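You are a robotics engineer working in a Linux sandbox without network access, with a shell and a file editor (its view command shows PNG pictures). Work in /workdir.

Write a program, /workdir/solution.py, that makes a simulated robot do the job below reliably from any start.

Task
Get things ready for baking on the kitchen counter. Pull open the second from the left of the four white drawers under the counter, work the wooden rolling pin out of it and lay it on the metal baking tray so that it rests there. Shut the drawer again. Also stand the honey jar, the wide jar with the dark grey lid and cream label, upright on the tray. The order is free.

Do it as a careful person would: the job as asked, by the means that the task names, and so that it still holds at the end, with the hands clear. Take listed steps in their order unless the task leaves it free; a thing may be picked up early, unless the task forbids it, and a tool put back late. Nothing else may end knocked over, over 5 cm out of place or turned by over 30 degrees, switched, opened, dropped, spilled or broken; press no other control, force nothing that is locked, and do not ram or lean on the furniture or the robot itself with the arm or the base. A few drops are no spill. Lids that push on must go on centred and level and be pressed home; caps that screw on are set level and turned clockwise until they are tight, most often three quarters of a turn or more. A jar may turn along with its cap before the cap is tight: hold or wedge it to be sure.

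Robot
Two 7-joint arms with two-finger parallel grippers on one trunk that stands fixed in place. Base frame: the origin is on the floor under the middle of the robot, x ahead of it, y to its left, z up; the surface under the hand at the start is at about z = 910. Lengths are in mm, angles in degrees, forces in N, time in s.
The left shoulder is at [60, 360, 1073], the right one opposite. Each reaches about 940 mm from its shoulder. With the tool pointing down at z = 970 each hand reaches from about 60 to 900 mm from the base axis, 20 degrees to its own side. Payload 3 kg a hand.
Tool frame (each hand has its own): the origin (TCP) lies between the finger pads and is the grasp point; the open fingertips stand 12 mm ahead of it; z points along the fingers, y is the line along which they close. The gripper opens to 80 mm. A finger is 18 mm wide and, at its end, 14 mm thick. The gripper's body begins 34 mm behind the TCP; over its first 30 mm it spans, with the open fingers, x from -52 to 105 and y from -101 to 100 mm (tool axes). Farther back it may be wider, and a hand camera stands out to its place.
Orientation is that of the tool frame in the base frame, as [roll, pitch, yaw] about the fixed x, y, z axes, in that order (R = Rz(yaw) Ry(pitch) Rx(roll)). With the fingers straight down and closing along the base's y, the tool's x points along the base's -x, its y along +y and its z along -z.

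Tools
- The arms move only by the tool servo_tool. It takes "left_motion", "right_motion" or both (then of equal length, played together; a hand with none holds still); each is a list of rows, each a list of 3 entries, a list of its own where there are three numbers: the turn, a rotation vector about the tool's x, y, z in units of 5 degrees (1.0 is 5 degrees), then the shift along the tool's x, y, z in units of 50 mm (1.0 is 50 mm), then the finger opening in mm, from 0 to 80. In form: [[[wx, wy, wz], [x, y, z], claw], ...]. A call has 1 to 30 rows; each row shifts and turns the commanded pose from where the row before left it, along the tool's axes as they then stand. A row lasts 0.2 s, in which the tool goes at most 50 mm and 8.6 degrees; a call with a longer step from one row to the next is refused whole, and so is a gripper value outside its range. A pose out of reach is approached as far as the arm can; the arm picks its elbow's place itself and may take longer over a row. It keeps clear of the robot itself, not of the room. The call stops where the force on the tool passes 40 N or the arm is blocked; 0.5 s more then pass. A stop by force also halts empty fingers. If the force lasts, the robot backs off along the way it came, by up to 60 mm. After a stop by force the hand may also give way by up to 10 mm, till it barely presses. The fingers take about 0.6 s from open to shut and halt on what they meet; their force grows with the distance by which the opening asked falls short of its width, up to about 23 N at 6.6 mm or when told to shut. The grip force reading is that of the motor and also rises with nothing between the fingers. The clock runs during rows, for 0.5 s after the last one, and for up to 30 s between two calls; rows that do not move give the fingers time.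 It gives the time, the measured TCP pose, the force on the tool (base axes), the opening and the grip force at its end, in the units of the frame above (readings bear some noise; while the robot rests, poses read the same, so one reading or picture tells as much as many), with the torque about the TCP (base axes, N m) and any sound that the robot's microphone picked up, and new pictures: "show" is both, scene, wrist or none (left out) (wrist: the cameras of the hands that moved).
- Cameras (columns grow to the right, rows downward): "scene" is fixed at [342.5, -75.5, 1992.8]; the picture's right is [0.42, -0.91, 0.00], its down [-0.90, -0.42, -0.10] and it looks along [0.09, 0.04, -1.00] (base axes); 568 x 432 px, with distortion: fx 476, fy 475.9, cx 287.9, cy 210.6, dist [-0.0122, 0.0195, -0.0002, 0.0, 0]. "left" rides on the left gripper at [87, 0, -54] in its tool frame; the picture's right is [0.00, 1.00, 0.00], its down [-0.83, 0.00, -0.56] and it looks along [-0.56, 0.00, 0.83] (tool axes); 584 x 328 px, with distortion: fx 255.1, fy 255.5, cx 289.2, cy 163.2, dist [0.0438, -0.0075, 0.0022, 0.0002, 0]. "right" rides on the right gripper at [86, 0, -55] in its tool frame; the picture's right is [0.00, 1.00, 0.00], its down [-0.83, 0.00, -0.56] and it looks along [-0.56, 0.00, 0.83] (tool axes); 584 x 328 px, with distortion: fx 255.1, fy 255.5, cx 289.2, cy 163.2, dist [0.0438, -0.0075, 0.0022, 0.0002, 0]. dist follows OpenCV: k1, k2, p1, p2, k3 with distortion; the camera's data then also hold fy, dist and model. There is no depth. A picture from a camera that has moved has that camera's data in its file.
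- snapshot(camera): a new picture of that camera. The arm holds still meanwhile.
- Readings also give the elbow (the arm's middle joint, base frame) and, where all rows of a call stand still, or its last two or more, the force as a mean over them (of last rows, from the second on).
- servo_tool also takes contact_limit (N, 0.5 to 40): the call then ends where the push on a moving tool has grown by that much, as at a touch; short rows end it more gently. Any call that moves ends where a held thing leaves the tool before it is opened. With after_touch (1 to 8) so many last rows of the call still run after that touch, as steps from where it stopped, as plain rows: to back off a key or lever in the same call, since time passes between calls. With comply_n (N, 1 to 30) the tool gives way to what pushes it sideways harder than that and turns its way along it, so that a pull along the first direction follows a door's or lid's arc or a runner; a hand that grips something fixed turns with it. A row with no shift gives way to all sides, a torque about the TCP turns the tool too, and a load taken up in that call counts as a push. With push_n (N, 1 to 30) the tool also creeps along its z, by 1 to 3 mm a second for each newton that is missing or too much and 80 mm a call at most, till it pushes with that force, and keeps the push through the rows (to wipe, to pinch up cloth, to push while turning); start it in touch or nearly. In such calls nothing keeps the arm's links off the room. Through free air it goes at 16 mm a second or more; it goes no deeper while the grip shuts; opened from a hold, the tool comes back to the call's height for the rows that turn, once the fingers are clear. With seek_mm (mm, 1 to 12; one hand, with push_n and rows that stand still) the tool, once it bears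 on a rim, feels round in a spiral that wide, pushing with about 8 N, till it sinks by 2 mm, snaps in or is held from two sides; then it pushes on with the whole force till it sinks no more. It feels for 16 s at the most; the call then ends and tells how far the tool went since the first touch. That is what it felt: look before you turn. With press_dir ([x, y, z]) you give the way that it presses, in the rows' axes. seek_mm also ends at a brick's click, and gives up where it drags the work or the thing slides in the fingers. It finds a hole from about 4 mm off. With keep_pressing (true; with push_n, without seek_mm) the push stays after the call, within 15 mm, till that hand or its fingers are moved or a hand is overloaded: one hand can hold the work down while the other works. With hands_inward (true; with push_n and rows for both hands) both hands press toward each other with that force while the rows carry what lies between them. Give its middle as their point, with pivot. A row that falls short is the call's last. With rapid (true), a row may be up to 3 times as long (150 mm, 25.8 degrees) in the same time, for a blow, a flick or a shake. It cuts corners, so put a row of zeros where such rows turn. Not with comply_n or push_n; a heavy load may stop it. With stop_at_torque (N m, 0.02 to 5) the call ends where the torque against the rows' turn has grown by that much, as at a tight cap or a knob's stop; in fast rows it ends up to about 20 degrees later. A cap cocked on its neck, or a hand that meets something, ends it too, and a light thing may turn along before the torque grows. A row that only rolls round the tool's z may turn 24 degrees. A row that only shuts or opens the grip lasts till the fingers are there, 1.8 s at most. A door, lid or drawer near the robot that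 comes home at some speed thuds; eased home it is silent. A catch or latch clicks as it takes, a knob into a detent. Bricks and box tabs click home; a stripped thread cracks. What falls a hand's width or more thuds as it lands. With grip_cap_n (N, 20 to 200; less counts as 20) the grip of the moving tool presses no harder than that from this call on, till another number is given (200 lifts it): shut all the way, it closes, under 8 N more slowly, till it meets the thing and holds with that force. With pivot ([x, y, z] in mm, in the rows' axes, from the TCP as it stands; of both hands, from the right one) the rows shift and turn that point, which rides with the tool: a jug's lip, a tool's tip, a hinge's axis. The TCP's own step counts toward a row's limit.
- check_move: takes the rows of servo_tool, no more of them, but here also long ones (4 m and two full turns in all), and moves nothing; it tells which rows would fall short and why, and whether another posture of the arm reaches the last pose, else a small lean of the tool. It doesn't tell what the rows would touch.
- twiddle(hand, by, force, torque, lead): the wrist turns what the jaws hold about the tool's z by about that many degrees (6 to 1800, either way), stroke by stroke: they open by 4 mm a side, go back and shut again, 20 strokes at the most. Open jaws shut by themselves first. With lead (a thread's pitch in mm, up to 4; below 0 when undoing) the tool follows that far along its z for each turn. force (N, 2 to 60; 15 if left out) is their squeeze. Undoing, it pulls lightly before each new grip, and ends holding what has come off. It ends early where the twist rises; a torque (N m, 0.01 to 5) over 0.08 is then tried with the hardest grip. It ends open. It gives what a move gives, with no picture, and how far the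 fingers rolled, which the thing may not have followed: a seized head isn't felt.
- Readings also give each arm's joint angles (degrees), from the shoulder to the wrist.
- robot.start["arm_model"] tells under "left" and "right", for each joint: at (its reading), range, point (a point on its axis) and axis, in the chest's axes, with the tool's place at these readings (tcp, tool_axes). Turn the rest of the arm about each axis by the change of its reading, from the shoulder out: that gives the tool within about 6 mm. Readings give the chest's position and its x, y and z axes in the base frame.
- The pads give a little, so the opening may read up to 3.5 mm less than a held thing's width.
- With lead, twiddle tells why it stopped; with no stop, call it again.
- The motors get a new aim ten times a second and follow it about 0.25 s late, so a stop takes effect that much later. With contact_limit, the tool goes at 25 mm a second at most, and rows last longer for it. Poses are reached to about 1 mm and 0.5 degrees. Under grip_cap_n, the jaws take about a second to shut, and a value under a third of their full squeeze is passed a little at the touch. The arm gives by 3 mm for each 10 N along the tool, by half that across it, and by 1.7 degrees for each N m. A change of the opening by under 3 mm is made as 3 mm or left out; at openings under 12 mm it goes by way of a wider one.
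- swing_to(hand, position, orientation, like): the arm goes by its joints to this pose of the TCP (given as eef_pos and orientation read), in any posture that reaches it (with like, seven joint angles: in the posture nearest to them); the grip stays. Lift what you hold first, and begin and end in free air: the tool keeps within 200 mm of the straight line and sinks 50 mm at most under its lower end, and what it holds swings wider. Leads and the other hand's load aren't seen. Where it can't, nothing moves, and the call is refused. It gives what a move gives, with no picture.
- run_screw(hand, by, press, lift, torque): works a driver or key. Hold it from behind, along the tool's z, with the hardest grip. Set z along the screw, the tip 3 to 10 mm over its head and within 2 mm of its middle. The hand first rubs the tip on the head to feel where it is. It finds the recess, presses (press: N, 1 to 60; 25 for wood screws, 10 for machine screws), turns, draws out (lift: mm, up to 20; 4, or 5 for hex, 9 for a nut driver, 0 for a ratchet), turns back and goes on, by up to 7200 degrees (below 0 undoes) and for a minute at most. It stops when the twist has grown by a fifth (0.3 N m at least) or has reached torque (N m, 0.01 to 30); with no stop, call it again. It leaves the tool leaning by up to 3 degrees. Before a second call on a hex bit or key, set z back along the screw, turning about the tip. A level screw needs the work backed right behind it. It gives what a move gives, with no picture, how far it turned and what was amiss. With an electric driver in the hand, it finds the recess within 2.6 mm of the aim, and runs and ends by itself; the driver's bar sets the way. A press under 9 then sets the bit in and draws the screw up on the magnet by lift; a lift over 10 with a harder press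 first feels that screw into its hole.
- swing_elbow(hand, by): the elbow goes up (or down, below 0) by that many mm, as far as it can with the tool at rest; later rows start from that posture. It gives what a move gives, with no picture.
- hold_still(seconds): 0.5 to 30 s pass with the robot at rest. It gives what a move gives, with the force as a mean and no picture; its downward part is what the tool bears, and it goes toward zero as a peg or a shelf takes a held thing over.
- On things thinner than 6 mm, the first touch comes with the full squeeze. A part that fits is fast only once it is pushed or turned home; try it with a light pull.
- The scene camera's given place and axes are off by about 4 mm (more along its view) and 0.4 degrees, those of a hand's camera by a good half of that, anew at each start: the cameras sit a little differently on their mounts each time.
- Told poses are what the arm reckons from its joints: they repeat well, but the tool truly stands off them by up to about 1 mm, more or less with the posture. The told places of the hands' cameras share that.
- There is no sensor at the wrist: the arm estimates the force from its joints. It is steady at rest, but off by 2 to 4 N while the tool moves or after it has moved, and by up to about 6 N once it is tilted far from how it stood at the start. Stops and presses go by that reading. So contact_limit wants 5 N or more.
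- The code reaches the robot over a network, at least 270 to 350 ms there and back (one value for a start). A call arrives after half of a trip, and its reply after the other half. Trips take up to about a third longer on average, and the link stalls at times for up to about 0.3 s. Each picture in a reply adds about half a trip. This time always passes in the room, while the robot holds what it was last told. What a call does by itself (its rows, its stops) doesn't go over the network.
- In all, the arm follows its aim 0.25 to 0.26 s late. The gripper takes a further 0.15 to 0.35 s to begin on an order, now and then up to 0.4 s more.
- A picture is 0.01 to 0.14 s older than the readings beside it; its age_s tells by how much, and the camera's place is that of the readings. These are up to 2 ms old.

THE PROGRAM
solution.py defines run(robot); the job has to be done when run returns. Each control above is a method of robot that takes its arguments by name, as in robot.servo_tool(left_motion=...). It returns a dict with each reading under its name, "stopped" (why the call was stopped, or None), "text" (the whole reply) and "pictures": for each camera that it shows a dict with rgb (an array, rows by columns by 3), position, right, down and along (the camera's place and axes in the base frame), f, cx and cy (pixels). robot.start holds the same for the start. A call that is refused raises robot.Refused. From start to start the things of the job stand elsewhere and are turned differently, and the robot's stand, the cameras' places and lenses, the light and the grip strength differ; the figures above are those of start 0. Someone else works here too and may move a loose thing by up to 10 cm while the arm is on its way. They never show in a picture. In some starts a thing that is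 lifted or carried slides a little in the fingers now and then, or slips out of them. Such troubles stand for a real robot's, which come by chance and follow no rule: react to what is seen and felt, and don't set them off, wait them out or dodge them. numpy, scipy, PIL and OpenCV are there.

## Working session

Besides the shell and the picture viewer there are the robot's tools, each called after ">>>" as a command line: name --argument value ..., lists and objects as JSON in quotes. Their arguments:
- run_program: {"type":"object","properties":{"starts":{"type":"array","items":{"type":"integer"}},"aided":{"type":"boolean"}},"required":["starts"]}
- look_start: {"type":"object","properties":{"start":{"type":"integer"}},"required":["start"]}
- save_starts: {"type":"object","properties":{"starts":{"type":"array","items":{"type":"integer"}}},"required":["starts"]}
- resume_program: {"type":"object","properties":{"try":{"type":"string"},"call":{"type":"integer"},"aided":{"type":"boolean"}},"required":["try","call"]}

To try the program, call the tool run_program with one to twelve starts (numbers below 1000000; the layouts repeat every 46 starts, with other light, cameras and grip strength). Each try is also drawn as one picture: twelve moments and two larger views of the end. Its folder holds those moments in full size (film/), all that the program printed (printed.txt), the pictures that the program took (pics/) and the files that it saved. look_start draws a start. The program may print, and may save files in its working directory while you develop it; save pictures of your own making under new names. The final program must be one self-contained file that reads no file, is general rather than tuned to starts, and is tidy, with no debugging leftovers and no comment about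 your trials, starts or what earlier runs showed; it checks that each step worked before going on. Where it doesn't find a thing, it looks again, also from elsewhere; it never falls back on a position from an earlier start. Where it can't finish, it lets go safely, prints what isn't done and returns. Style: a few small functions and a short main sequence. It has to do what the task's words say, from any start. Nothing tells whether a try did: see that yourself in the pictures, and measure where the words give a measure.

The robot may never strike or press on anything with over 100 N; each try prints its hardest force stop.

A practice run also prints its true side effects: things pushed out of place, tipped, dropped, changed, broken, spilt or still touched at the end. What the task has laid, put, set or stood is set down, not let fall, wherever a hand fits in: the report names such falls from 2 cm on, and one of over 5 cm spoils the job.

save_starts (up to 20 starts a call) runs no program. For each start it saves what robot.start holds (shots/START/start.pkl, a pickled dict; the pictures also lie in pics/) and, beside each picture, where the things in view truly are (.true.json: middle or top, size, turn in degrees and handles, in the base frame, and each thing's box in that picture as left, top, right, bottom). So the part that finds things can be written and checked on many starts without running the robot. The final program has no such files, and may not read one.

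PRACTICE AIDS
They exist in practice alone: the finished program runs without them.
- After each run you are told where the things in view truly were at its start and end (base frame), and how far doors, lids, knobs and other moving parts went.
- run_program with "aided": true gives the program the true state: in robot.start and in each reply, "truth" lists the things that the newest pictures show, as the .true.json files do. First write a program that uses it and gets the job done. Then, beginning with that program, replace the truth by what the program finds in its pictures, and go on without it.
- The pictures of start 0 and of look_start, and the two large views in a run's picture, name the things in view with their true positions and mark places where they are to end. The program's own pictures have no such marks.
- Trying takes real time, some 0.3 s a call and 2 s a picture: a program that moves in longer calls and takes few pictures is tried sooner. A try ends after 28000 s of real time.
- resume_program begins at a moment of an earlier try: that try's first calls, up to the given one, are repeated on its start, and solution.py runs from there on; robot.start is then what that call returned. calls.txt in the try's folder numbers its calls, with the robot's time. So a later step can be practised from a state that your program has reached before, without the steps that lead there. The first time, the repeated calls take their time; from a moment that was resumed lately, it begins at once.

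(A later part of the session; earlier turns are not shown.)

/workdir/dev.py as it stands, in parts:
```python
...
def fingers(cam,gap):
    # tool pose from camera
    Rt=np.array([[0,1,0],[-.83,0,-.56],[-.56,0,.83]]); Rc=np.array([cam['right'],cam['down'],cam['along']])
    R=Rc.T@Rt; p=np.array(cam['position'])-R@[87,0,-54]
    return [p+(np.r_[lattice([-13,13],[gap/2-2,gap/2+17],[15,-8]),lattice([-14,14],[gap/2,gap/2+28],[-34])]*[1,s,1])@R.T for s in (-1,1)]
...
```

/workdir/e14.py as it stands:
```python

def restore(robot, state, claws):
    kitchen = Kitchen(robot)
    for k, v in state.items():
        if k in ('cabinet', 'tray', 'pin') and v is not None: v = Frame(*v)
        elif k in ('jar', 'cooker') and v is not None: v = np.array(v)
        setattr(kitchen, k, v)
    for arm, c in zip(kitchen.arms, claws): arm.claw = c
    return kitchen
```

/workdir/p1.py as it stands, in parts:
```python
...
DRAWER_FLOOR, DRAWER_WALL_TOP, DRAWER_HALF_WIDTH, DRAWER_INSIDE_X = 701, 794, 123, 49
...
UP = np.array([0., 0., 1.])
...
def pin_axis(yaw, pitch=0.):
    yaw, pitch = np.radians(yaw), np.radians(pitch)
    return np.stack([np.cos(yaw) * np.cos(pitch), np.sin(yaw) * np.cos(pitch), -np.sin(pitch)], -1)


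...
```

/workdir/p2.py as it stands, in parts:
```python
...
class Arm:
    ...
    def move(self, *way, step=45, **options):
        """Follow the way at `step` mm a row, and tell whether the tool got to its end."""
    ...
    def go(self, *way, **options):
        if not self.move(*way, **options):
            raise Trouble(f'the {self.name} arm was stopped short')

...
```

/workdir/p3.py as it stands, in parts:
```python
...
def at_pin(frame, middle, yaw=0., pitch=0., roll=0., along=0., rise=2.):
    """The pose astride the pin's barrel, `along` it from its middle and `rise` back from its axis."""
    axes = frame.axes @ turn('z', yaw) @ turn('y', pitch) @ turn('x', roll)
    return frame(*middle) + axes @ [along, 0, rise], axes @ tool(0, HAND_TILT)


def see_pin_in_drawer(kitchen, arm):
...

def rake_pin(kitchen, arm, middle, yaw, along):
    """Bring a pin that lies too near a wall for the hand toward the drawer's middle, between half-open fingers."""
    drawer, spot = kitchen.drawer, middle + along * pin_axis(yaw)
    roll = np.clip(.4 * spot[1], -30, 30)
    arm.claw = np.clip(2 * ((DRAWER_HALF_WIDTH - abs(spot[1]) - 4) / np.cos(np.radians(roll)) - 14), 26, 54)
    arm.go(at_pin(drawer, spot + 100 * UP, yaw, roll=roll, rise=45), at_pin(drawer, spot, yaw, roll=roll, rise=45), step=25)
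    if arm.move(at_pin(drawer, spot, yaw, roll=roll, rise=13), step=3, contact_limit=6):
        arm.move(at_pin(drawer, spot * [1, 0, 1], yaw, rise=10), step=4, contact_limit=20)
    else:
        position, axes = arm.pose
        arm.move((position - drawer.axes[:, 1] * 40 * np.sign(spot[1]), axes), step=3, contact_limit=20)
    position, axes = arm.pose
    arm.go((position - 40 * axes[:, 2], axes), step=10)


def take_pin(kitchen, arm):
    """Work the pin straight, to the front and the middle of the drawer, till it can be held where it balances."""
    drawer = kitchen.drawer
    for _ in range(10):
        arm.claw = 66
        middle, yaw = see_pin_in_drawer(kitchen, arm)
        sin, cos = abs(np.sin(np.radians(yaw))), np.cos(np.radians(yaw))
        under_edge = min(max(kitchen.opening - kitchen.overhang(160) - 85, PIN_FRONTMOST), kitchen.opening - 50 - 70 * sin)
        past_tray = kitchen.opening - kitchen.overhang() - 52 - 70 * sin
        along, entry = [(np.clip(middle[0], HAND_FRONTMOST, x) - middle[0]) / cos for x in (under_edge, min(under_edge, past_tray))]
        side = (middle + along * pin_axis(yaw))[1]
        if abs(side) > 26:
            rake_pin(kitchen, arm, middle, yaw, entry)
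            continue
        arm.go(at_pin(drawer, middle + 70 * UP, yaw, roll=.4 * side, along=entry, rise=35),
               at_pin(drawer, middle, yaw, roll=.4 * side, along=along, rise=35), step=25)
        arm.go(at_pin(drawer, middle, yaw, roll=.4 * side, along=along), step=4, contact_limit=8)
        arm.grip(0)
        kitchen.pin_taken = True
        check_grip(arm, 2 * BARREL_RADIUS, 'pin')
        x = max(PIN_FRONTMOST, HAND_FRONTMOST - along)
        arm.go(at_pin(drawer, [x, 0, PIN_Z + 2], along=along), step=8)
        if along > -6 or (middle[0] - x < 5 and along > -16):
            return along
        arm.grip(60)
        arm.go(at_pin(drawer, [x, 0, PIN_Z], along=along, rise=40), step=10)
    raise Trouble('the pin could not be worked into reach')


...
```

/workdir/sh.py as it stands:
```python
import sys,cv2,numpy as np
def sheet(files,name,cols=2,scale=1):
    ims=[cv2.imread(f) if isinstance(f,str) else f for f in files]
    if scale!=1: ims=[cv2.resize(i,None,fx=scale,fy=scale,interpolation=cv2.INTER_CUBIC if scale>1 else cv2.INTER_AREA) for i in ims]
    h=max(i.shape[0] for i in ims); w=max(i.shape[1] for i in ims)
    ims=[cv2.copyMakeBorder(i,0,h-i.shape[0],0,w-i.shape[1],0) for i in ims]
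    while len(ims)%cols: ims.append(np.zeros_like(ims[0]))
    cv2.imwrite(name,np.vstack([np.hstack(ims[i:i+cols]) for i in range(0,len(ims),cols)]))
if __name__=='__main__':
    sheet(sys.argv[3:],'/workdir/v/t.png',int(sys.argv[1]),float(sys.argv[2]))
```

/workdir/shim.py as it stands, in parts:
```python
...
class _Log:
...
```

```bash
cd /workdir && cat p1.py
```

```text
"""Stand the honey jar on the baking tray, fetch the rolling pin from the drawer onto it, shut the drawer.

Lengths are in mm and angles in degrees. The cabinet's frame has its origin on the floor under the
knob of the shut drawer, x into the counter and y to the left; the drawer's frame slides out with it.
"""
import itertools

import cv2
import numpy as np
from scipy.spatial.transform import Rotation

# Sizes of the furniture and of the things.
COUNTER_TOP, COUNTER_UNDERSIDE = 910, 830
FRONT_X, FRONT_WIDTH, FRONT_FOOT, KNOB_Z = 23, 315, 676, 760
DRAWER_PANEL_X, DRAWER_PANEL_TOP, DRAWER_TRAVEL = 41, 824, 358
DRAWER_FLOOR, DRAWER_WALL_TOP, DRAWER_HALF_WIDTH, DRAWER_INSIDE_X = 701, 794, 123, 49
TRAY_HALF, TRAY_FLOOR, TRAY_RIM = np.array([150, 110]), 917, 935
JAR_RADIUS, JAR_HEIGHT, LID_RADIUS = 34, 105, 31
BARREL_RADIUS, BARREL_HALF, HANDLE_RADIUS, PIN_HALF = 23, 110, 10, 180
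COOKER_LID_Z, COOKER_LID_RADIUS, COOKER_RADIUS = 1115, 125, 157
ROBOT_TABLE_X = 160

BRIGHT, WARM, GREEN = range(3)
UP = np.array([0., 0., 1.])
FIXED = (0, 0, 1)


# ---------------------------------------------------------------- geometry

def turn(axis, angle):
    return Rotation.from_euler(axis, angle, degrees=True).as_matrix()


def placed(poses, points):
    """The points (m, 3) carried by each of the level poses (n, 3: x, y, yaw), as (n, m, 3)."""
    x, y, yaw = np.asarray(poses, float).T[:, :, None]
    cos, sin = np.cos(np.radians(yaw)), np.sin(np.radians(yaw))
    px, py, pz = np.asarray(points, float).T
    return np.stack([x + cos * px - sin * py, y + sin * px + cos * py, pz + 0 * x], -1)


class Frame:
    """A level frame, given by its origin and yaw in the base frame."""

    def __init__(self, x, y, yaw):
        self.origin, self.yaw, self.axes = np.array([x, y, 0.]), yaw, turn('z', yaw)

    def __call__(self, x, y, z=0.):
        return self.origin + self.axes @ [x, y, z]

    def spread(self, points):
        return points @ self.axes.T + self.origin

    def local(self, points):
        return (np.asarray(points) - self.origin) @ self.axes

    def shifted(self, x, y, yaw=0.):
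        return Frame(*self(x, y)[:2], self.yaw + yaw)

    def compose(self, poses):
        """Level poses given in this frame, in the base frame."""
        return np.c_[poses[:, :2] @ self.axes[:2, :2].T + self.origin[:2], poses[:, 2] + self.yaw]


def bearing(vector):
    return np.degrees(np.arctan2(vector[1], vector[0]))


def lattice(*axes):
    return np.array(list(itertools.product(*axes)), float)


# ---------------------------------------------------------------- seeing

class View:
    """A picture as layers of log brightness, warmth and greenness that can be read at places in the room."""

    def __init__(self, camera, covered=()):
        self.camera, self.eye = camera, np.array(camera['position'], float)
        red, green, blue = cv2.split(np.log(cv2.GaussianBlur(camera['rgb'].astype(np.float32), (0, 0), .7) + 4))
        layers = cv2.merge([(red + green + blue) / 3, red - blue, green - (red + blue) / 2])
        self.layers = cv2.resize(layers, None, fx=2, fy=2)
        hidden = np.ones(self.layers.shape[:2], np.uint8)
        hidden[2:-2, 2:-2] = 0
        for corners in covered:
            cv2.fillConvexPoly(hidden, cv2.convexHull(np.stack(self.pixels(corners), -1)), 1)
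        self.layers[hidden > 0] = np.nan

    def pixels(self, points):
        cam = self.camera
        x, y, depth = np.moveaxis((points - self.eye) @ np.transpose([cam['right'], cam['down'], cam['along']]), -1, 0)
        x, y = x / np.maximum(depth, 1), y / np.maximum(depth, 1)
        k1, k2, p1, p2, k3 = cam['dist']
        r2 = np.minimum(x * x + y * y, 3)
        gain = 1 + r2 * (k1 + r2 * (k2 + r2 * k3))
        u = cam['cx'] + cam['f'] * (x * gain + 2 * p1 * x * y + p2 * (r2 + 2 * x * x))
        v = cam['cy'] + cam['fy'] * (y * gain + 2 * p2 * x * y + p1 * (r2 + 2 * y * y))
        return (2 * u + 1).astype(np.int32), (2 * v + 1).astype(np.int32)

    def at(self, points, layer=slice(None)):
        """The layers' values where the points show; NaN where they don't."""
        u, v = self.pixels(points)
        rows, columns = self.layers.shape[:2]
        return self.layers[v.clip(0, rows - 1), u.clip(0, columns - 1), layer]


def seen_mean(values, least=1):
    """Mean of the seen values along the last axis, as if `least` of them had been seen at the fewest."""
    return np.nansum(values, -1) / np.maximum(np.isfinite(values).sum(-1), least)


def contrast(views, poses, high, low, layer, full):
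    """For each pose, how well the layer is greater at the points `high` than at `low`: -1 to 1."""
    high, low = placed(poses, high), placed(poses, low)
    steps = [np.clip((view.at(high, layer) - view.at(low, layer)) / full, -1, 1) for view in views]
    return seen_mean(np.stack(steps, -1))


def best_fit(score, *spans, seeds=4):
    """Where the score peaks, and the peak: a grid over the spans (low, high, step), then ever finer ones."""
    grid = lattice(*[np.arange(low, high + step / 2, step) for low, high, step in spans])
    values = np.concatenate([score(part) for part in np.array_split(grid, len(grid) // 1500 + 1)])
    around = lattice(*[(0, -1, 1, -2, 2) if high > low else (0,) for low, high, _ in spans]) * [s[2] for s in spans]
    peaks = []
    for best in grid[np.argsort(-values)[:seeds]]:
        for scale in (.5, .5, .25, .12):
            values = score(best + scale * around)
            best = best + scale * around[values.argmax()]
        peaks.append((best, values.max()))
    return max(peaks, key=lambda peak: peak[1])


def dark_line(views, poses, points, across):
    return np.minimum(*[contrast(views, poses, points + side * np.array(across), points, BRIGHT, .5) for side in (-1, 1)])


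def counter_edge_score(views, poses):
    """The wooden edge against the white fronts, and the gap under the drawers."""
    along = np.arange(-780, 480, 15)
    edge = lattice([0], along, [COUNTER_UNDERSIDE])
    wood = contrast(views, poses, edge + [5, 0, 0], edge - [5, 0, 0], WARM, .25)
    return wood.mean(1) + dark_line(views, poses, lattice([FRONT_X], along, [FRONT_FOOT]), [0, 0, 12]).mean(1)


def fronts_score(views, poses):
    """The gaps between the drawer fronts, and the green post to the left of the first."""
    heights = np.arange(690, 790, 8)
    gaps = lattice([FRONT_X], FRONT_WIDTH * np.array([-1.5, -.5, .5, 1.5]), heights)
    post = lattice([FRONT_X], 1.5 * FRONT_WIDTH + np.array([15, 40]), heights)
    green = contrast(views, poses, post, post - [0, 60, 0], GREEN, .25)
    return dark_line(views, poses, gaps, [0, 7, 0]).mean(1) + green.mean(1)


def find_cabinet(views):
    """The cabinet's frame, and whether the views leave no doubt of it."""
    def facing(lines):
        yaw, distance = lines.T
        return np.c_[distance * np.cos(np.radians(yaw)), distance * np.sin(np.radians(yaw)), yaw]
    line, edge = best_fit(lambda lines: counter_edge_score(views, facing(lines)), (-80, 80, 1), (330, 800, 4))
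    counter = Frame(*facing(line[None])[0])
    shift, fronts = best_fit(lambda shifts: fronts_score(views, counter.compose(shifts)), FIXED, (-700, 700, 2), FIXED)
    note('cabinet', edge, fronts)
    return counter.shifted(*shift), edge > .7 and fronts > .9


def refine_cabinet(view, cabinet):
    """The cabinet's frame from a close view of the gaps beside the shut drawer; None if they aren't there."""
    gaps = lattice([FRONT_X], [-FRONT_WIDTH / 2, FRONT_WIDTH / 2], np.arange(690, 810, 3))

    def score(shifts):
        poses = cabinet.compose(shifts)
        return sum(contrast([view], poses, gaps + [0, side, 0], gaps, BRIGHT, 1.5) for side in (-7, -5, 5, 7)).mean(1)
    shift, value = best_fit(score, (-14, 14, 2), (-14, 14, 2), FIXED)
    note('front', *shift, value)
    return cabinet.shifted(*shift) if value > .5 else None


def find_opening(view, cabinet):
    """How far the drawer is out, by the line between its white front and its wooden inside; None if unseen."""
    edge = lattice([DRAWER_PANEL_X], np.arange(-110, 111, 10), [DRAWER_PANEL_TOP])

    def score(shifts):
        return contrast([view], cabinet.compose(shifts), edge + [3, 0, 0], edge - [3, 0, 0], WARM, .6).mean(1)
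    shift, value = best_fit(score, (-380, -55, 1), FIXED, FIXED)
    note('opening', -shift[0], value)
    return -shift[0] if value > .4 else None


def tray_outline(inset):
    long, short = TRAY_HALF - inset
    return np.r_[lattice(np.linspace(-125, 125, 11), [-short, short], [TRAY_RIM - 2]),
                 lattice([-long, long], np.linspace(-85, 85, 8), [TRAY_RIM - 2])]


def tray_score(views, poses, width):
    """A grey rectangle of the tray's size on the wooden counter."""
    return contrast(views, poses, tray_outline(-width), tray_outline(width), WARM, .25).mean(1)


def refine_tray(views, rough, scope):
    spans = (-scope, scope, scope / 5), (-scope, scope, scope / 5), (-.4 * scope, .4 * scope, scope / 10)
    shift, value = best_fit(lambda shifts: tray_score(views, rough.compose(shifts), 5), *spans)
    return rough.shifted(*shift), value


def search_area(cabinet, near, step):
    """Spans over the whole counter, or over a hand's width or so around a place."""
    if near is None:
        return (20, 520, step), (-600, 350, step)
    return [(middle - 125, middle + 125, step) for middle in cabinet.local([*near[:2], 0])[:2]]


def find_tray(views, cabinet, near=None):
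    """The tray's frame, and how well it fits."""
    rough, _ = best_fit(lambda shifts: tray_score(views, cabinet.compose(shifts), 14), *search_area(cabinet, near, 14), (0, 174, 6))
    return refine_tray(views, cabinet.shifted(*rough), 15)


def ring(radius, z, count=24):
    angles = np.linspace(0, 2 * np.pi, count, endpoint=False)
    return np.c_[radius * np.cos(angles), radius * np.sin(angles), np.full(count, z)]


def ramp(values, low, high):
    return np.clip((values - low) / (high - low), 0, 1)


def wood_colour(view, cabinet):
    counter = lattice(np.arange(20, 480, 20), np.arange(-450, 200, 20), [COUNTER_TOP])
    return np.nanmedian(view.at(cabinet.spread(counter)), 0)


def jar_score(view, wood, spots, width):
    """A dark grey disc at the lid's height with a sharp rim, over a cream label where that shows."""
    poses = np.c_[spots, bearing((view.eye[:2] - spots).T)]
    top = COUNTER_TOP + JAR_HEIGHT
    lid = view.at(placed(poses, np.r_[ring(LID_RADIUS - 7, top, 12), ring(10, top, 4)])) - wood
    grey = (ramp(-lid[..., BRIGHT], .1, .3) * ramp(-lid[..., WARM], .04, .12) * ramp(lid[..., WARM], -.7, -.5)
            * ramp(-abs(lid[..., GREEN] + .04), -.12, -.06))
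    step = view.at(placed(poses, ring(LID_RADIUS + width, top))) - view.at(placed(poses, ring(LID_RADIUS - width, top)))
    rim = np.tanh(abs(step[..., BRIGHT]) / .5 + step[..., WARM] / .2)
    side = view.at(placed(poses, lattice([JAR_RADIUS - 3], [-14, 0, 14], COUNTER_TOP + np.array([25, 40, 55])))) - wood
    cream = seen_mean(ramp(-abs(side[..., WARM] - .13), -.25, -.15) * ramp(-abs(side[..., GREEN] - .03), -.14, -.07))
    from_above = 1 - ramp((np.linalg.norm(view.eye[:2] - spots, axis=1) - LID_RADIUS) / (view.eye[2] - top), .15, .3)
    return grey.mean(1) * rim.mean(1) * np.maximum(cream, from_above)


def find_jar(views, cabinet, near=None):
    """Where the honey jar stands (x, y); None if it is not seen."""
    woods = [wood_colour(view, cabinet) for view in views]

    def score(spots, width):
        spots = spots @ cabinet.axes[:2, :2].T + cabinet.origin[:2]
        return seen_mean(np.stack([jar_score(*pair, spots, width) for pair in zip(views, woods)], -1), min(2, len(views)))
    rough, value = best_fit(lambda spots: score(spots, 5), *search_area(cabinet, near, 5))
    spot, _ = best_fit(lambda spots: score(spots, 1.5), *[(c - 6, c + 6, 1) for c in rough])
    note('jar', value)
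    return cabinet(*spot)[:2] if value > (.3 if len(views) > 1 else .45) else None


def find_cooker(views, cabinet):
    """The middle (x, y) of the rice cooker, by its bluish glass lid in a cream rim."""
    woods = [wood_colour(view, cabinet) for view in views]
    inner, outer = ring(COOKER_LID_RADIUS - 15, COOKER_LID_Z + 4), ring(COOKER_LID_RADIUS + 15, COOKER_LID_Z - 15)

    def score(spots):
        poses = cabinet.compose(np.c_[spots, np.zeros(len(spots))])
        lid = np.concatenate([view.at(placed(poses, inner * [.7, .7, 1])) - wood for view, wood in zip(views, woods)], 1)
        blue = ramp(-lid[..., WARM], .2, .35) * ramp(-abs(lid[..., GREEN]), -.12, -.06)
        return seen_mean(blue, 12) * contrast(views, poses, outer, inner, WARM, .4).mean(1)
    spot, value = best_fit(score, (100, 520, 10), (-800, 500, 10))
    note('cooker', value)
    return cabinet(*spot)[:2] if value > .25 else None


def pin_axis(yaw, pitch=0.):
    yaw, pitch = np.radians(yaw), np.radians(pitch)
    return np.stack([np.cos(yaw) * np.cos(pitch), np.sin(yaw) * np.cos(pitch), -np.sin(pitch)], -1)


def pin_score(view, middles, axes, margin):
    """The pin's outline: lighter or warmer inside than a margin beyond, along its sides and at the barrel's ends."""
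    across = np.cross(view.eye - middles, axes)
    across /= np.linalg.norm(across, axis=1, keepdims=True)
    facing = np.cross(axes, across)

    def step(inside, outside):
        a, b = [view.at(middles[:, None] + places @ np.stack([axes, across, facing], 1)) for places in (inside, outside)]
        return np.tanh((a - b)[..., BRIGHT] / .3 + np.maximum((a - b)[..., WARM], 0) / .3)
    stations = np.r_[np.arange(-102, 103, 12), np.arange(120, 175, 10), -np.arange(120, 175, 10)]
    radii = np.where(abs(stations) < BARREL_HALF, BARREL_RADIUS, HANDLE_RADIUS)
    left, right = [step(np.c_[stations, side * radii * .6, radii * .8], np.c_[stations, side * (radii + margin), 0 * radii]) for side in (1, -1)]
    shoulders = lattice([-1, 1], [-17, -14, 14, 17], [1])
    ends = step(shoulders * [BARREL_HALF - 5, 1, 16], shoulders * [BARREL_HALF + 4, 1, 16])
    return seen_mean(left + right + np.minimum(left, right), 20) / 3 + seen_mean(ends, 4) / 5


def find_pin(views, frame, x, y, z, yaw, pitch=FIXED, margin=1.5):
    """The pin's place (x, y, z, yaw, pitch) in the frame, searched over the spans given, and how well it fits."""
    def score(places):
        middles, axes = frame.spread(places[:, :3]), pin_axis(places[:, 3] + frame.yaw, places[:, 4])
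        return np.mean([pin_score(view, middles, axes, margin) for view in views], 0)
    return best_fit(score, x, y, z, yaw, pitch, seeds=8)
```

```bash
cd /workdir && python lg.py 026_start63 55 90; cat pv.py; ls runs/026_start63 runs/026_start63/film
```

```text
55 swing L [park] 125 [329 520 1250] [180 0 -160] F [-2 -2 -1] gap 0
56 check L pin_plan row 9 10 (row 9: the arm is stretched; 137 mm and 0°; no clear posture reaches the last pose from here)
58 L aim 130 [521 8 1330] [-180 20 88] F [-1 0 -1] gap 0
  # pin plan R 0.0
60 R see_pin_in_drawer 133 [385 -160 1001] [-180 -10 135] F [1 -2 3] gap 66
61 snap R see_pin_in_drawer (drawer [411 -181 731] 352) (pin [521 -157 724] -138 [698 750]) (tray [509 -505 922] 57 0) (jar [503 -610 966] 50 0)
62 R see_pin_in_drawer 136 [389 -158 890] [180 0 135] F [-1 0 2] gap 66
63 snap R see_pin_in_drawer
  # pin 261.2 99.0 724.0 -3.0 0.0 1.05
64 R rake_pin 140 [504 -169 762] [150 7 128] F [-1 -1 1] gap 26
65 R rake_pin 142 [509 -165 753] [150 7 128] F [-1 0 1] gap 26 stopped in row 6 (R hand): touch
66 R rake_pin 146 [480 -193 753] [150 7 128] F [-1 1 0] gap 26
67 R rake_pin 148 [461 -202 788] [150 7 128] F [0 0 -1] gap 26
68 R see_pin_in_drawer 150 [386 -160 1000] [180 -10 134] F [0 0 1] gap 66
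69 snap R see_pin_in_drawer (pin [522 -157 724] -138 [697 750])
70 R see_pin_in_drawer 152 [386 -159 890] [-180 0 135] F [1 0 0] gap 66
71 snap R see_pin_in_drawer
  # pin 261.2 99.72 724.0 -3.0 0.0 1.04
72 R rake_pin 156 [506 -168 763] [150 7 128] F [-1 0 0] gap 26
73 R rake_pin 158 [509 -165 753] [150 7 128] F [1 0 0] gap 26 stopped in row 6 (R hand): touch
74 R rake_pin 162 [481 -193 753] [150 7 128] F [1 0 2] gap 26
75 R rake_pin 164 [461 -202 788] [150 7 128] F [0 0 -1] gap 26
76 R see_pin_in_drawer 166 [387 -158 1000] [180 -10 135] F [1 0 1] gap 66
77 snap R see_pin_in_drawer
78 R see_pin_in_drawer 168 [387 -159 891] [-180 0 135] F [1 0 2] gap 66
79 snap R see_pin_in_drawer
  # pin 261.2 99.78 724.0 -2.64 0.0 1.04
80 R rake_pin 171 [507 -169 763] [150 7 128] F [-1 -1 0] gap 26
81 R rake_pin 174 [510 -165 752] [150 7 128] F [-1 0 0] gap 26 stopped in row 7 (R hand): touch
82 R rake_pin 177 [482 -192 752] [150 7 128] F [2 1 0] gap 26
83 R rake_pin 179 [463 -202 786] [150 7 128] F [2 -1 0] gap 26
84 R see_pin_in_drawer 181 [386 -160 1000] [-180 -10 135] F [-1 -1 1] gap 66
85 snap R see_pin_in_drawer (pin [523 -156 724] -136 [697 750])
86 R see_pin_in_drawer 183 [387 -159 890] [180 0 135] F [-1 -1 1] gap 66
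87 snap R see_pin_in_drawer
  # pin 263.8 101.22 724.0 -1.5 0.0 1.04
88 R rake_pin 187 [508 -170 762] [150 7 130] F [0 -1 1] gap 26
89 R rake_pin 189 [513 -166 754] [150 7 130] F [0 0 1] gap 26 stopped in row 6 (R hand): touch
90 R rake_pin 192 [484 -194 754] [150 7 130] F [0 1 0] gap 26
import sys
from dev import *
from sh import sheet
run=sys.argv[1]; names=picnames(run)
sheet([f'/workdir/runs/{run}/pics/{names[int(n)]}.png' for n in sys.argv[4:]],'/workdir/v/t.png',int(sys.argv[2]),float(sys.argv[3]))
runs/026_start63:
calls.txt
film
film.png
joints.txt
log.txt
pics
printed.txt
solution.py
state.txt

runs/026_start63/film:
00_0s.png
01_37s.png
02_93s.png
03_140s.png
04_198s.png
05_280s.png
06_434s.png
07_604s.png
08_744s.png
09_874s.png
10_1079s.png
11_1200s.png
```

```bash
cd /workdir && python pv.py 026_start63 2 1.6 61 63 && cat lg.py
```

```text
import sys,re
a,b=(int(sys.argv[2]),int(sys.argv[3])) if len(sys.argv)>3 else (0,10**6)
n=0; last={}
for l in open(f'/workdir/runs/{sys.argv[1]}/log.txt'):
    if l[0].isdigit(): n=int(l.split()[0])
    if a<=n<=b:
        l=l.rstrip().replace(', ',' ').replace("'",'').replace(' None','').replace('second counter ','').replace('baking ','').replace(' of honey','').replace('rolling ','').replace('right','R').replace('left','L').replace('servo ','')
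        if l[0].isdigit():
            l=re.sub(r'-?\d+\.\d+',lambda m:str(round(float(m.group()))),l)
            l=re.sub(r':\d+','',l).replace(' at its end (1 is at the shoulder)','').replace('; another posture of the arm reaches the last pose','; other').replace('the arm would meet the','meets').replace('the force on the tool changed by as much as was asked','touch').replace(' degrees','°').replace('short by ','')
            l=re.sub(r'; the commanded pose.*','',l); l=re.sub(r'(check \w \w+) .*?(\(row|row)',r'\1 \2',l); l=l.replace('[swing ','[').replace('[grip ','[g ')
            if ' snap ' in l:
                for m in re.findall(r'\((\w+) (\[.*?)\)',l):
                    if last.get(m[0])==m[1]: l=l.replace(f' ({m[0]} {m[1]})','')
                    last[m[0]]=m[1]
        print(l[:200])
```

View /workdir/v/t.png

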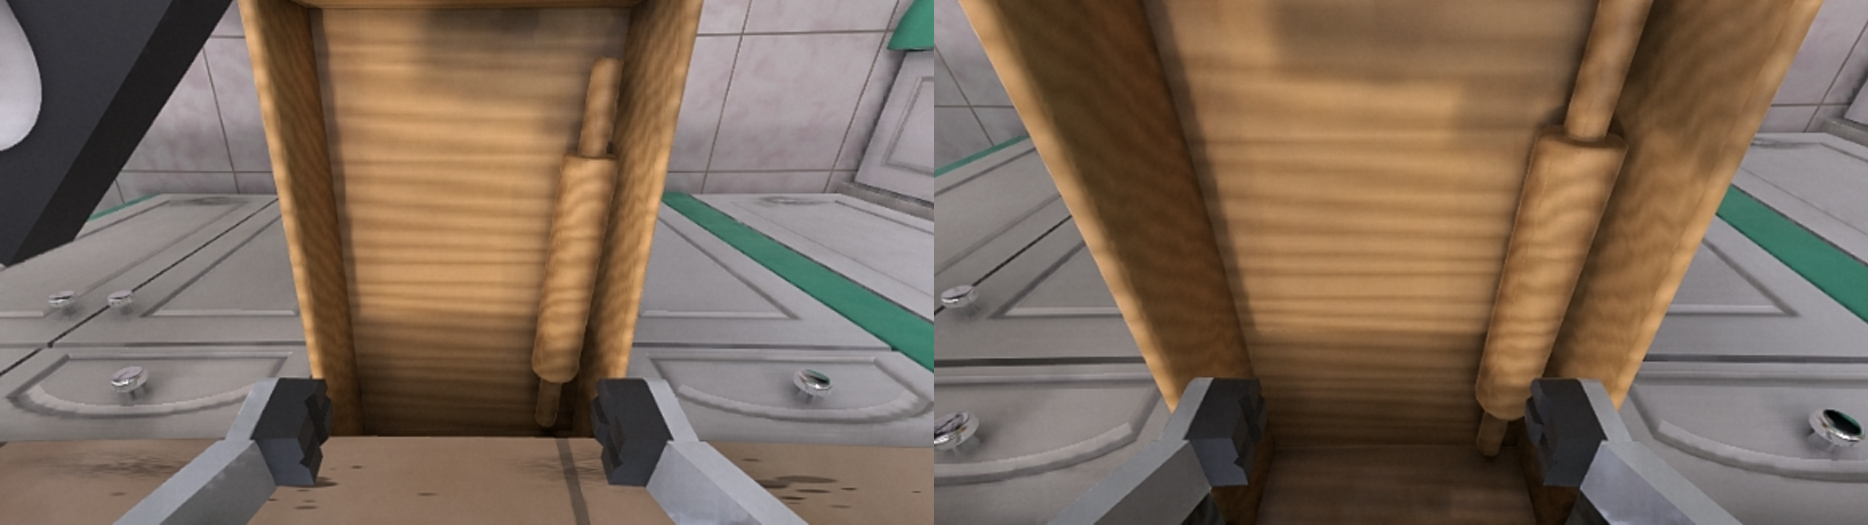

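```bash
cd /workdir && python - <<'E'
s=open('p3.py').read()
old=s[s.index("def rake_pin"):s.index("def take_pin")]
new='''def rake_pin(kitchen, arm, middle, yaw, along):
    """Bring a pin that lies too near a wall for the hand toward the drawer's middle, between half-open fingers.

    Where no finger fits between the two, the tip bears on the barrel behind its top and rolls it off the wall.
    """
    drawer, spot = kitchen.drawer, middle + along * pin_axis(yaw)
    roll = np.clip(.4 * spot[1], -30, 30)
    arm.claw = np.clip(2 * ((DRAWER_HALF_WIDTH - abs(spot[1]) - 4) / np.cos(np.radians(roll)) - 14), 36, 54)
    arm.go(at_pin(drawer, spot + 100 * UP, yaw, roll=roll, rise=45), at_pin(drawer, spot, yaw, roll=roll, rise=45), step=25)
    if arm.move(at_pin(drawer, spot, yaw, roll=roll, rise=13), step=3, contact_limit=6):
        arm.move(at_pin(drawer, spot * [1, 0, 1], yaw, rise=10), step=4, contact_limit=20)
    else:
        (position, axes), inward = arm.pose, -np.sign(spot[1]) * drawer.axes[:, 1]
        arm.move(*[(position + shift * inward - 3 * UP, axes) for shift in (4, 40)], step=3, contact_limit=25)
    position, axes = arm.pose
    arm.go((position - 40 * axes[:, 2], axes), step=10)


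'''
open('p3.py','w').write(s.replace(old,new))
E
cat > e16.py <<'E'

def run(robot):
    robot = _Log(robot)
    kitchen = restore(robot, {'cabinet':[518.018,-291.090,-45.13],'tray':[510.15,-504.83,56.18],'jar':[505.32,-610.35],'pin':None,'cooker':[358.65,-958.35],'opening':356.25,'pin_taken':False,'failures':0}, [66,0])
    arm = kitchen.arms[0]
    import io, contextlib
    buf = io.StringIO()
    with contextlib.redirect_stdout(buf):
        middle, yaw = np.array([261.2, 99 + ERR, 724]), -3.
        for k in range(3):
            rake_pin(kitchen, arm, middle, yaw, min(0, 271 - middle[0]))
            arm.claw = 66
            middle, yaw = see_pin_in_drawer(kitchen, arm)
            if abs(middle[1]) < 26: break
            middle = middle + [0, ERR, 0]
    open('log.txt', 'w').write(buf.getvalue())
    print('\n'.join(l for l in buf.getvalue().split('\n') if l.startswith('  #')))
E
(cat p1.py p2.py p3.py shim.py e14.py e16.py; echo "ERR=0") > solution.py
```

```text
(no output)
```

>>> resume_program --try "026_start63" --call 63 --aided true

```text
start 63: the program ran to its end; ended at 171 s after 16 calls; force stops 0; side effects: none; picture: runs/027_start63/film.png
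truly, at the start (base frame, mm): second counter drawer middle [660.0, -430.0, 731.0], slid to 0.0 (shut 0.0, open 370.0); baking tray middle [509.0, -505.0, 922.0], turned 57.0 degrees; jar of honey middle [586.0, -763.0, 962.0], turned 42.0 degrees
truly, at the end (base frame, mm): second counter drawer middle [411.0, -181.0, 731.0], slid to 352.1 (shut 0.0, open 370.0); rolling pin middle [456.0, -222.0, 724.0], turned 44.0 degrees; baking tray middle [509.0, -505.0, 922.0], turned 57.0 degrees; jar of honey middle [503.0, -610.0, 966.0], turned 50.0 degrees
truly, parts that move: second counter drawer slides from 0 (shut) to 370 (open) mm: 0 at the start, 0 to 352.1 on the way, 352.1 at the end; rice cooker lever slides from 0 (shut) to 16 (open) mm: -0 at the start, -0 to -0 on the way, -0 at the end; third counter drawer slides from 0 (shut) to 370 (open) mm: 0 at the start, 0 to 0 on the way, 0 at the end; first counter drawer slides from 0 (shut) to 370 (open) mm: 0 at the start, 0 to 0 on the way, 0 at the end; second counter door turns from 0 (shut) to 100 (open) degrees: 0 at the start, 0 to 0 on the way, 0 at the end
  # pin 260.0 79.5 724.0 -1.89 0.0 0.89
  # pin 263.8 6.72 724.0 -0.75 0.0 0.83
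```

```bash
cd /workdir && python lg.py 027_start63 0 9; (cat p1.py p2.py p3.py shim.py e14.py e16.py; echo "ERR=3.5") > solution.py
```

```text
1 R rake_pin 140 [505 -170 763] [150 7 128] F [0 1 2] gap 36
2 R rake_pin 142 [510 -165 752] [150 7 128] F [-4 -1 12] gap 27 stopped in row 8 (R hand): touch
3 R rake_pin 146 [481 -190 747] [149 7 128] F [-4 1 9] gap 36
4 R rake_pin 148 [464 -200 777] [150 6 128] F [0 0 0] gap 36
5 R see_pin_in_drawer 150 [385 -159 1001] [-180 -10 135] F [-2 0 0] gap 66
6 snap R see_pin_in_drawer (drawer [411 -181 731] 352) (pin [507 -171 724] -137 [691 756]) (tray [509 -505 922] 57 0) (jar [503 -610 966] 50 0)
7 R see_pin_in_drawer 152 [387 -158 890] [180 0 135] F [2 0 2] gap 66
8 snap R see_pin_in_drawer
  # pin 260.0 79.5 724.0 -1.89 0.0 0.89
9 R rake_pin 156 [490 -182 763] [150 7 129] F [-1 1 1] gap 54
```

>>> resume_program --try "026_start63" --call 63 --aided true

```text
start 63: the program ran to its end; ended at 171 s after 16 calls; force stops 0; side effects: none; picture: runs/028_start63/film.png
truly, at the start (base frame, mm): second counter drawer middle [660.0, -430.0, 731.0], slid to 0.0 (shut 0.0, open 370.0); baking tray middle [509.0, -505.0, 922.0], turned 57.0 degrees; jar of honey middle [586.0, -763.0, 962.0], turned 42.0 degrees
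truly, at the end (base frame, mm): second counter drawer middle [411.0, -181.0, 731.0], slid to 352.1 (shut 0.0, open 370.0); rolling pin middle [456.0, -228.0, 724.0], turned 45.0 degrees; baking tray middle [509.0, -505.0, 922.0], turned 57.0 degrees; jar of honey middle [503.0, -610.0, 966.0], turned 50.0 degrees
truly, parts that move: second counter drawer slides from 0 (shut) to 370 (open) mm: 0 at the start, 0 to 352.1 on the way, 352.1 at the end; first counter drawer slides from 0 (shut) to 370 (open) mm: 0 at the start, 0 to 0 on the way, 0 at the end; second counter door turns from 0 (shut) to 100 (open) degrees: 0 at the start, 0 to 0 on the way, 0 at the end; third counter drawer slides from 0 (shut) to 370 (open) mm: 0 at the start, 0 to 0 on the way, 0 at the end
  # pin 263.8 83.22 724.0 0.0 0.0 0.88
  # pin 265.0 2.22 724.0 0.39 0.0 0.85
```

```bash
cd /workdir && python lg.py 028_start63 0 9; (cat p1.py p2.py p3.py shim.py e14.py e16.py; echo "ERR=-3.5") > solution.py
```

```text
1 R rake_pin 140 [507 -166 762] [150 7 128] F [0 1 2] gap 36
2 R rake_pin 142 [513 -162 750] [150 7 128] F [-2 0 8] gap 32 stopped in row 8 (R hand): touch
3 R rake_pin 146 [484 -189 746] [150 7 128] F [-2 0 4] gap 36
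4 R rake_pin 148 [465 -197 780] [150 7 128] F [0 0 0] gap 36
5 R see_pin_in_drawer 150 [388 -160 1000] [-180 -10 135] F [-2 0 1] gap 66
6 snap R see_pin_in_drawer (drawer [411 -181 731] 352) (pin [510 -169 724] -135 [691 756]) (tray [509 -505 922] 57 0) (jar [503 -610 966] 50 0)
7 R see_pin_in_drawer 152 [387 -158 890] [180 0 135] F [-1 -1 1] gap 66
8 snap R see_pin_in_drawer
  # pin 263.8 83.22 724.0 0.0 0.0 0.88
9 R rake_pin 156 [499 -180 763] [150 7 131] F [-1 0 0] gap 47
```

>>> resume_program --try "026_start63" --call 63 --aided true

```text
start 63: the program ran to its end; ended at 170 s after 16 calls; force stops 0; side effects: none; picture: runs/029_start63/film.png
truly, at the start (base frame, mm): second counter drawer middle [660.0, -430.0, 731.0], slid to 0.0 (shut 0.0, open 370.0); baking tray middle [509.0, -505.0, 922.0], turned 57.0 degrees; jar of honey middle [586.0, -763.0, 962.0], turned 42.0 degrees
truly, at the end (base frame, mm): second counter drawer middle [412.0, -182.0, 731.0], slid to 351.2 (shut 0.0, open 370.0); rolling pin middle [454.0, -222.0, 724.0], turned 42.0 degrees; baking tray middle [509.0, -505.0, 922.0], turned 57.0 degrees; jar of honey middle [503.0, -610.0, 966.0], turned 50.0 degrees
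truly, parts that move: second counter drawer slides from 0 (shut) to 370 (open) mm: 0 at the start, 0 to 352.1 on the way, 351.2 at the end; first counter drawer slides from 0 (shut) to 370 (open) mm: 0 at the start, 0 to 0 on the way, 0 at the end; second counter door turns from 0 (shut) to 100 (open) degrees: 0 at the start, 0 to 0 on the way, 0 at the end; third counter drawer slides from 0 (shut) to 370 (open) mm: 0 at the start, 0 to 0 on the way, 0 at the end
  # pin 263.8 77.28 724.0 -3.0 0.0 0.88
  # pin 263.7 4.5 724.0 -2.25 0.0 0.85
```

```bash
cd /workdir && python lg.py 029_start63 0 9
```

```text
1 R rake_pin 140 [502 -171 762] [150 7 128] F [0 1 1] gap 36
2 R rake_pin 142 [508 -166 748] [150 7 128] F [-1 1 3] gap 36 stopped in row 8 (R hand): touch
3 R rake_pin 146 [479 -194 746] [150 7 128] F [-1 1 0] gap 36
4 R rake_pin 148 [461 -203 780] [150 7 128] F [0 1 -1] gap 36
5 R see_pin_in_drawer 150 [386 -160 1000] [180 -10 135] F [0 0 2] gap 66
6 snap R see_pin_in_drawer (drawer [412 -182 731] 351) (pin [506 -172 724] -138 [691 756]) (tray [509 -505 922] 57 0) (jar [503 -610 966] 50 0)
7 R see_pin_in_drawer 152 [387 -159 891] [-180 0 135] F [3 -1 2] gap 66
8 snap R see_pin_in_drawer
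  # pin 263.8 77.28 724.0 -3.0 0.0 0.88
9 R rake_pin 156 [489 -189 763] [150 7 128] F [-1 0 1] gap 54
```

```bash
cd /workdir && cp p1.py p1_029.py && cp p2.py p2_029.py && cp p3.py p3_029.py && awk 'length>120{print FILENAME":"FNR": "length}' p1.py p2.py p3.py | wc -l && awk 'length>120{print FILENAME":"FNR": "$0}' p1.py p2.py; grep -h "baking tray middle" runs/02[0-6]_*/printed.txt 2>/dev/null | head -3; cat runs/026_start62/printed.txt
```

```text
28
p1.py:134:     return np.minimum(*[contrast(views, poses, points + side * np.array(across), points, BRIGHT, .5) for side in (-1, 1)])
p1.py:215:     rough, _ = best_fit(lambda shifts: tray_score(views, cabinet.compose(shifts), 14), *search_area(cabinet, near, 14), (0, 174, 6))
p1.py:254:         return seen_mean(np.stack([jar_score(*pair, spots, width) for pair in zip(views, woods)], -1), min(2, len(views)))
p1.py:268:         lid = np.concatenate([view.at(placed(poses, inner * [.7, .7, 1])) - wood for view, wood in zip(views, woods)], 1)
p1.py:288:         a, b = [view.at(middles[:, None] + places @ np.stack([axes, across, facing], 1)) for places in (inside, outside)]
p1.py:292:     left, right = [step(np.c_[stations, side * radii * .6, radii * .8], np.c_[stations, side * (radii + margin), 0 * radii]) for side in (1, -1)]
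p2.py:27:         return np.array(self.reply[self.name + '_eef_pos']), Rotation.from_euler('xyz', angles, degrees=True).as_matrix()
p2.py:42:                 rows.append([list(np.degrees(spin) / count / 5), list((target - position) @ axes / count / 50), float(self.claw)])
p2.py:48:         return 'every row is in reach' in self.robot.check_move(**{self.name + '_motion': self.rows(way, 4000, 360)})['text']
p2.py:71:             self.reply = self.robot.swing_to(hand=self.name, position=list(position), orientation=list(angles), like=list(posture))
p2.py:101:         finger = np.r_[lattice([-12, 12], [half - 1, half + 17], [14, -8]), lattice([-14, 14], [half, half + 28], [-34])]
p2.py:102:         return View(self.robot.snapshot(camera=self.name)['pictures'][self.name], [*self.boxes(finger, finger * [1, -1, 1]), *covered])
lay_pin: the pin did not come out of the drawer
lay_pin: the pin did not come out of the drawer
Done.
```

```bash
cd /workdir && awk 'length>120{print FILENAME":"FNR": "$0}' p3.py
```

```text
p3.py:110:     (tray, fit), (_, former_fit) = find_tray(views, kitchen.cabinet, kitchen.tray.origin), refine_tray(views, kitchen.tray, 5)
p3.py:119:     hand = np.r_[lattice([-32, 32], np.linspace(-101, 101, 7), [-34, -67, -100]), lattice([-52, 105], [-22, 22], [-40, -70]),
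p3.py:124:              *[(kitchen.drawer, (FRONT_X, y - 6, 0), (400, y + 6, DRAWER_WALL_TOP)) for y in (-DRAWER_HALF_WIDTH - 6, DRAWER_HALF_WIDTH + 6)],
p3.py:127:         boxes.append((Frame(*kitchen.jar, 0), (-JAR_RADIUS, -JAR_RADIUS, COUNTER_TOP), (JAR_RADIUS, JAR_RADIUS, TRAY_FLOOR + JAR_HEIGHT)))
p3.py:170:         if arm.reaches(*[at_jar(spot, heading, tilt + more, lift, back) for more, lift, back in ((0, 5, 75), (5, 0, 0), (0, 0, 0), (0, JAR_LIFT, 0))]):
p3.py:206:     """The tray's corner for the jar, on the side away from the drawer to leave the pin's way free, and the heading there."""
p3.py:255:     return [(cabinet(*place), cabinet.axes @ turn('x', -lean * part) @ tool(0, tilt * part)) for place, part in zip(places, (0, .3, .85, 1))]
p3.py:371:     arm.go(at_pin(drawer, spot + 100 * UP, yaw, roll=roll, rise=45), at_pin(drawer, spot, yaw, roll=roll, rise=45), step=25)
p3.py:388:         under_edge = min(max(kitchen.opening - kitchen.overhang(160) - 85, PIN_FRONTMOST), kitchen.opening - 50 - 70 * sin)
p3.py:390:         along, entry = [(np.clip(middle[0], HAND_FRONTMOST, x) - middle[0]) / cos for x in (under_edge, min(under_edge, past_tray))]
p3.py:417:     slanted = [at_pin(drawer, [x, y, under_edge + slope * (kitchen.opening - x)], pitch=pitch, along=along) for x in (PIN_FRONTMOST, clear)]
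p3.py:435:     """The arm that can take the pin all the way while the other watches, and how far its hand has to lean at the tray."""
p3.py:481:     place, value = find_pin(views, drawer, (70, 326, 16), (-96, 96, 12), (PIN_Z, 824, 20), (-90, 84, 6), (-24, 24, 8), margin=6)
p3.py:487:     return [at_pin(kitchen.drawer, place[:3] + up * UP, place[3] + flip, -place[4] if flip else place[4], roll, rise=rise)
p3.py:494:         return crowding(kitchen, way_to_fallen_pin(kitchen, place, *grip)[1:]) + 2 * abs(grip[1]) + abs((place[3] + grip[0] + 180) % 360 - 180)
p3.py:504:     place, value = find_pin(views, kitchen.drawer, *[(c - 2 * step, c + 2 * step, step) for c, step in zip(place, (6, 6, 6, 3, 3))])
```

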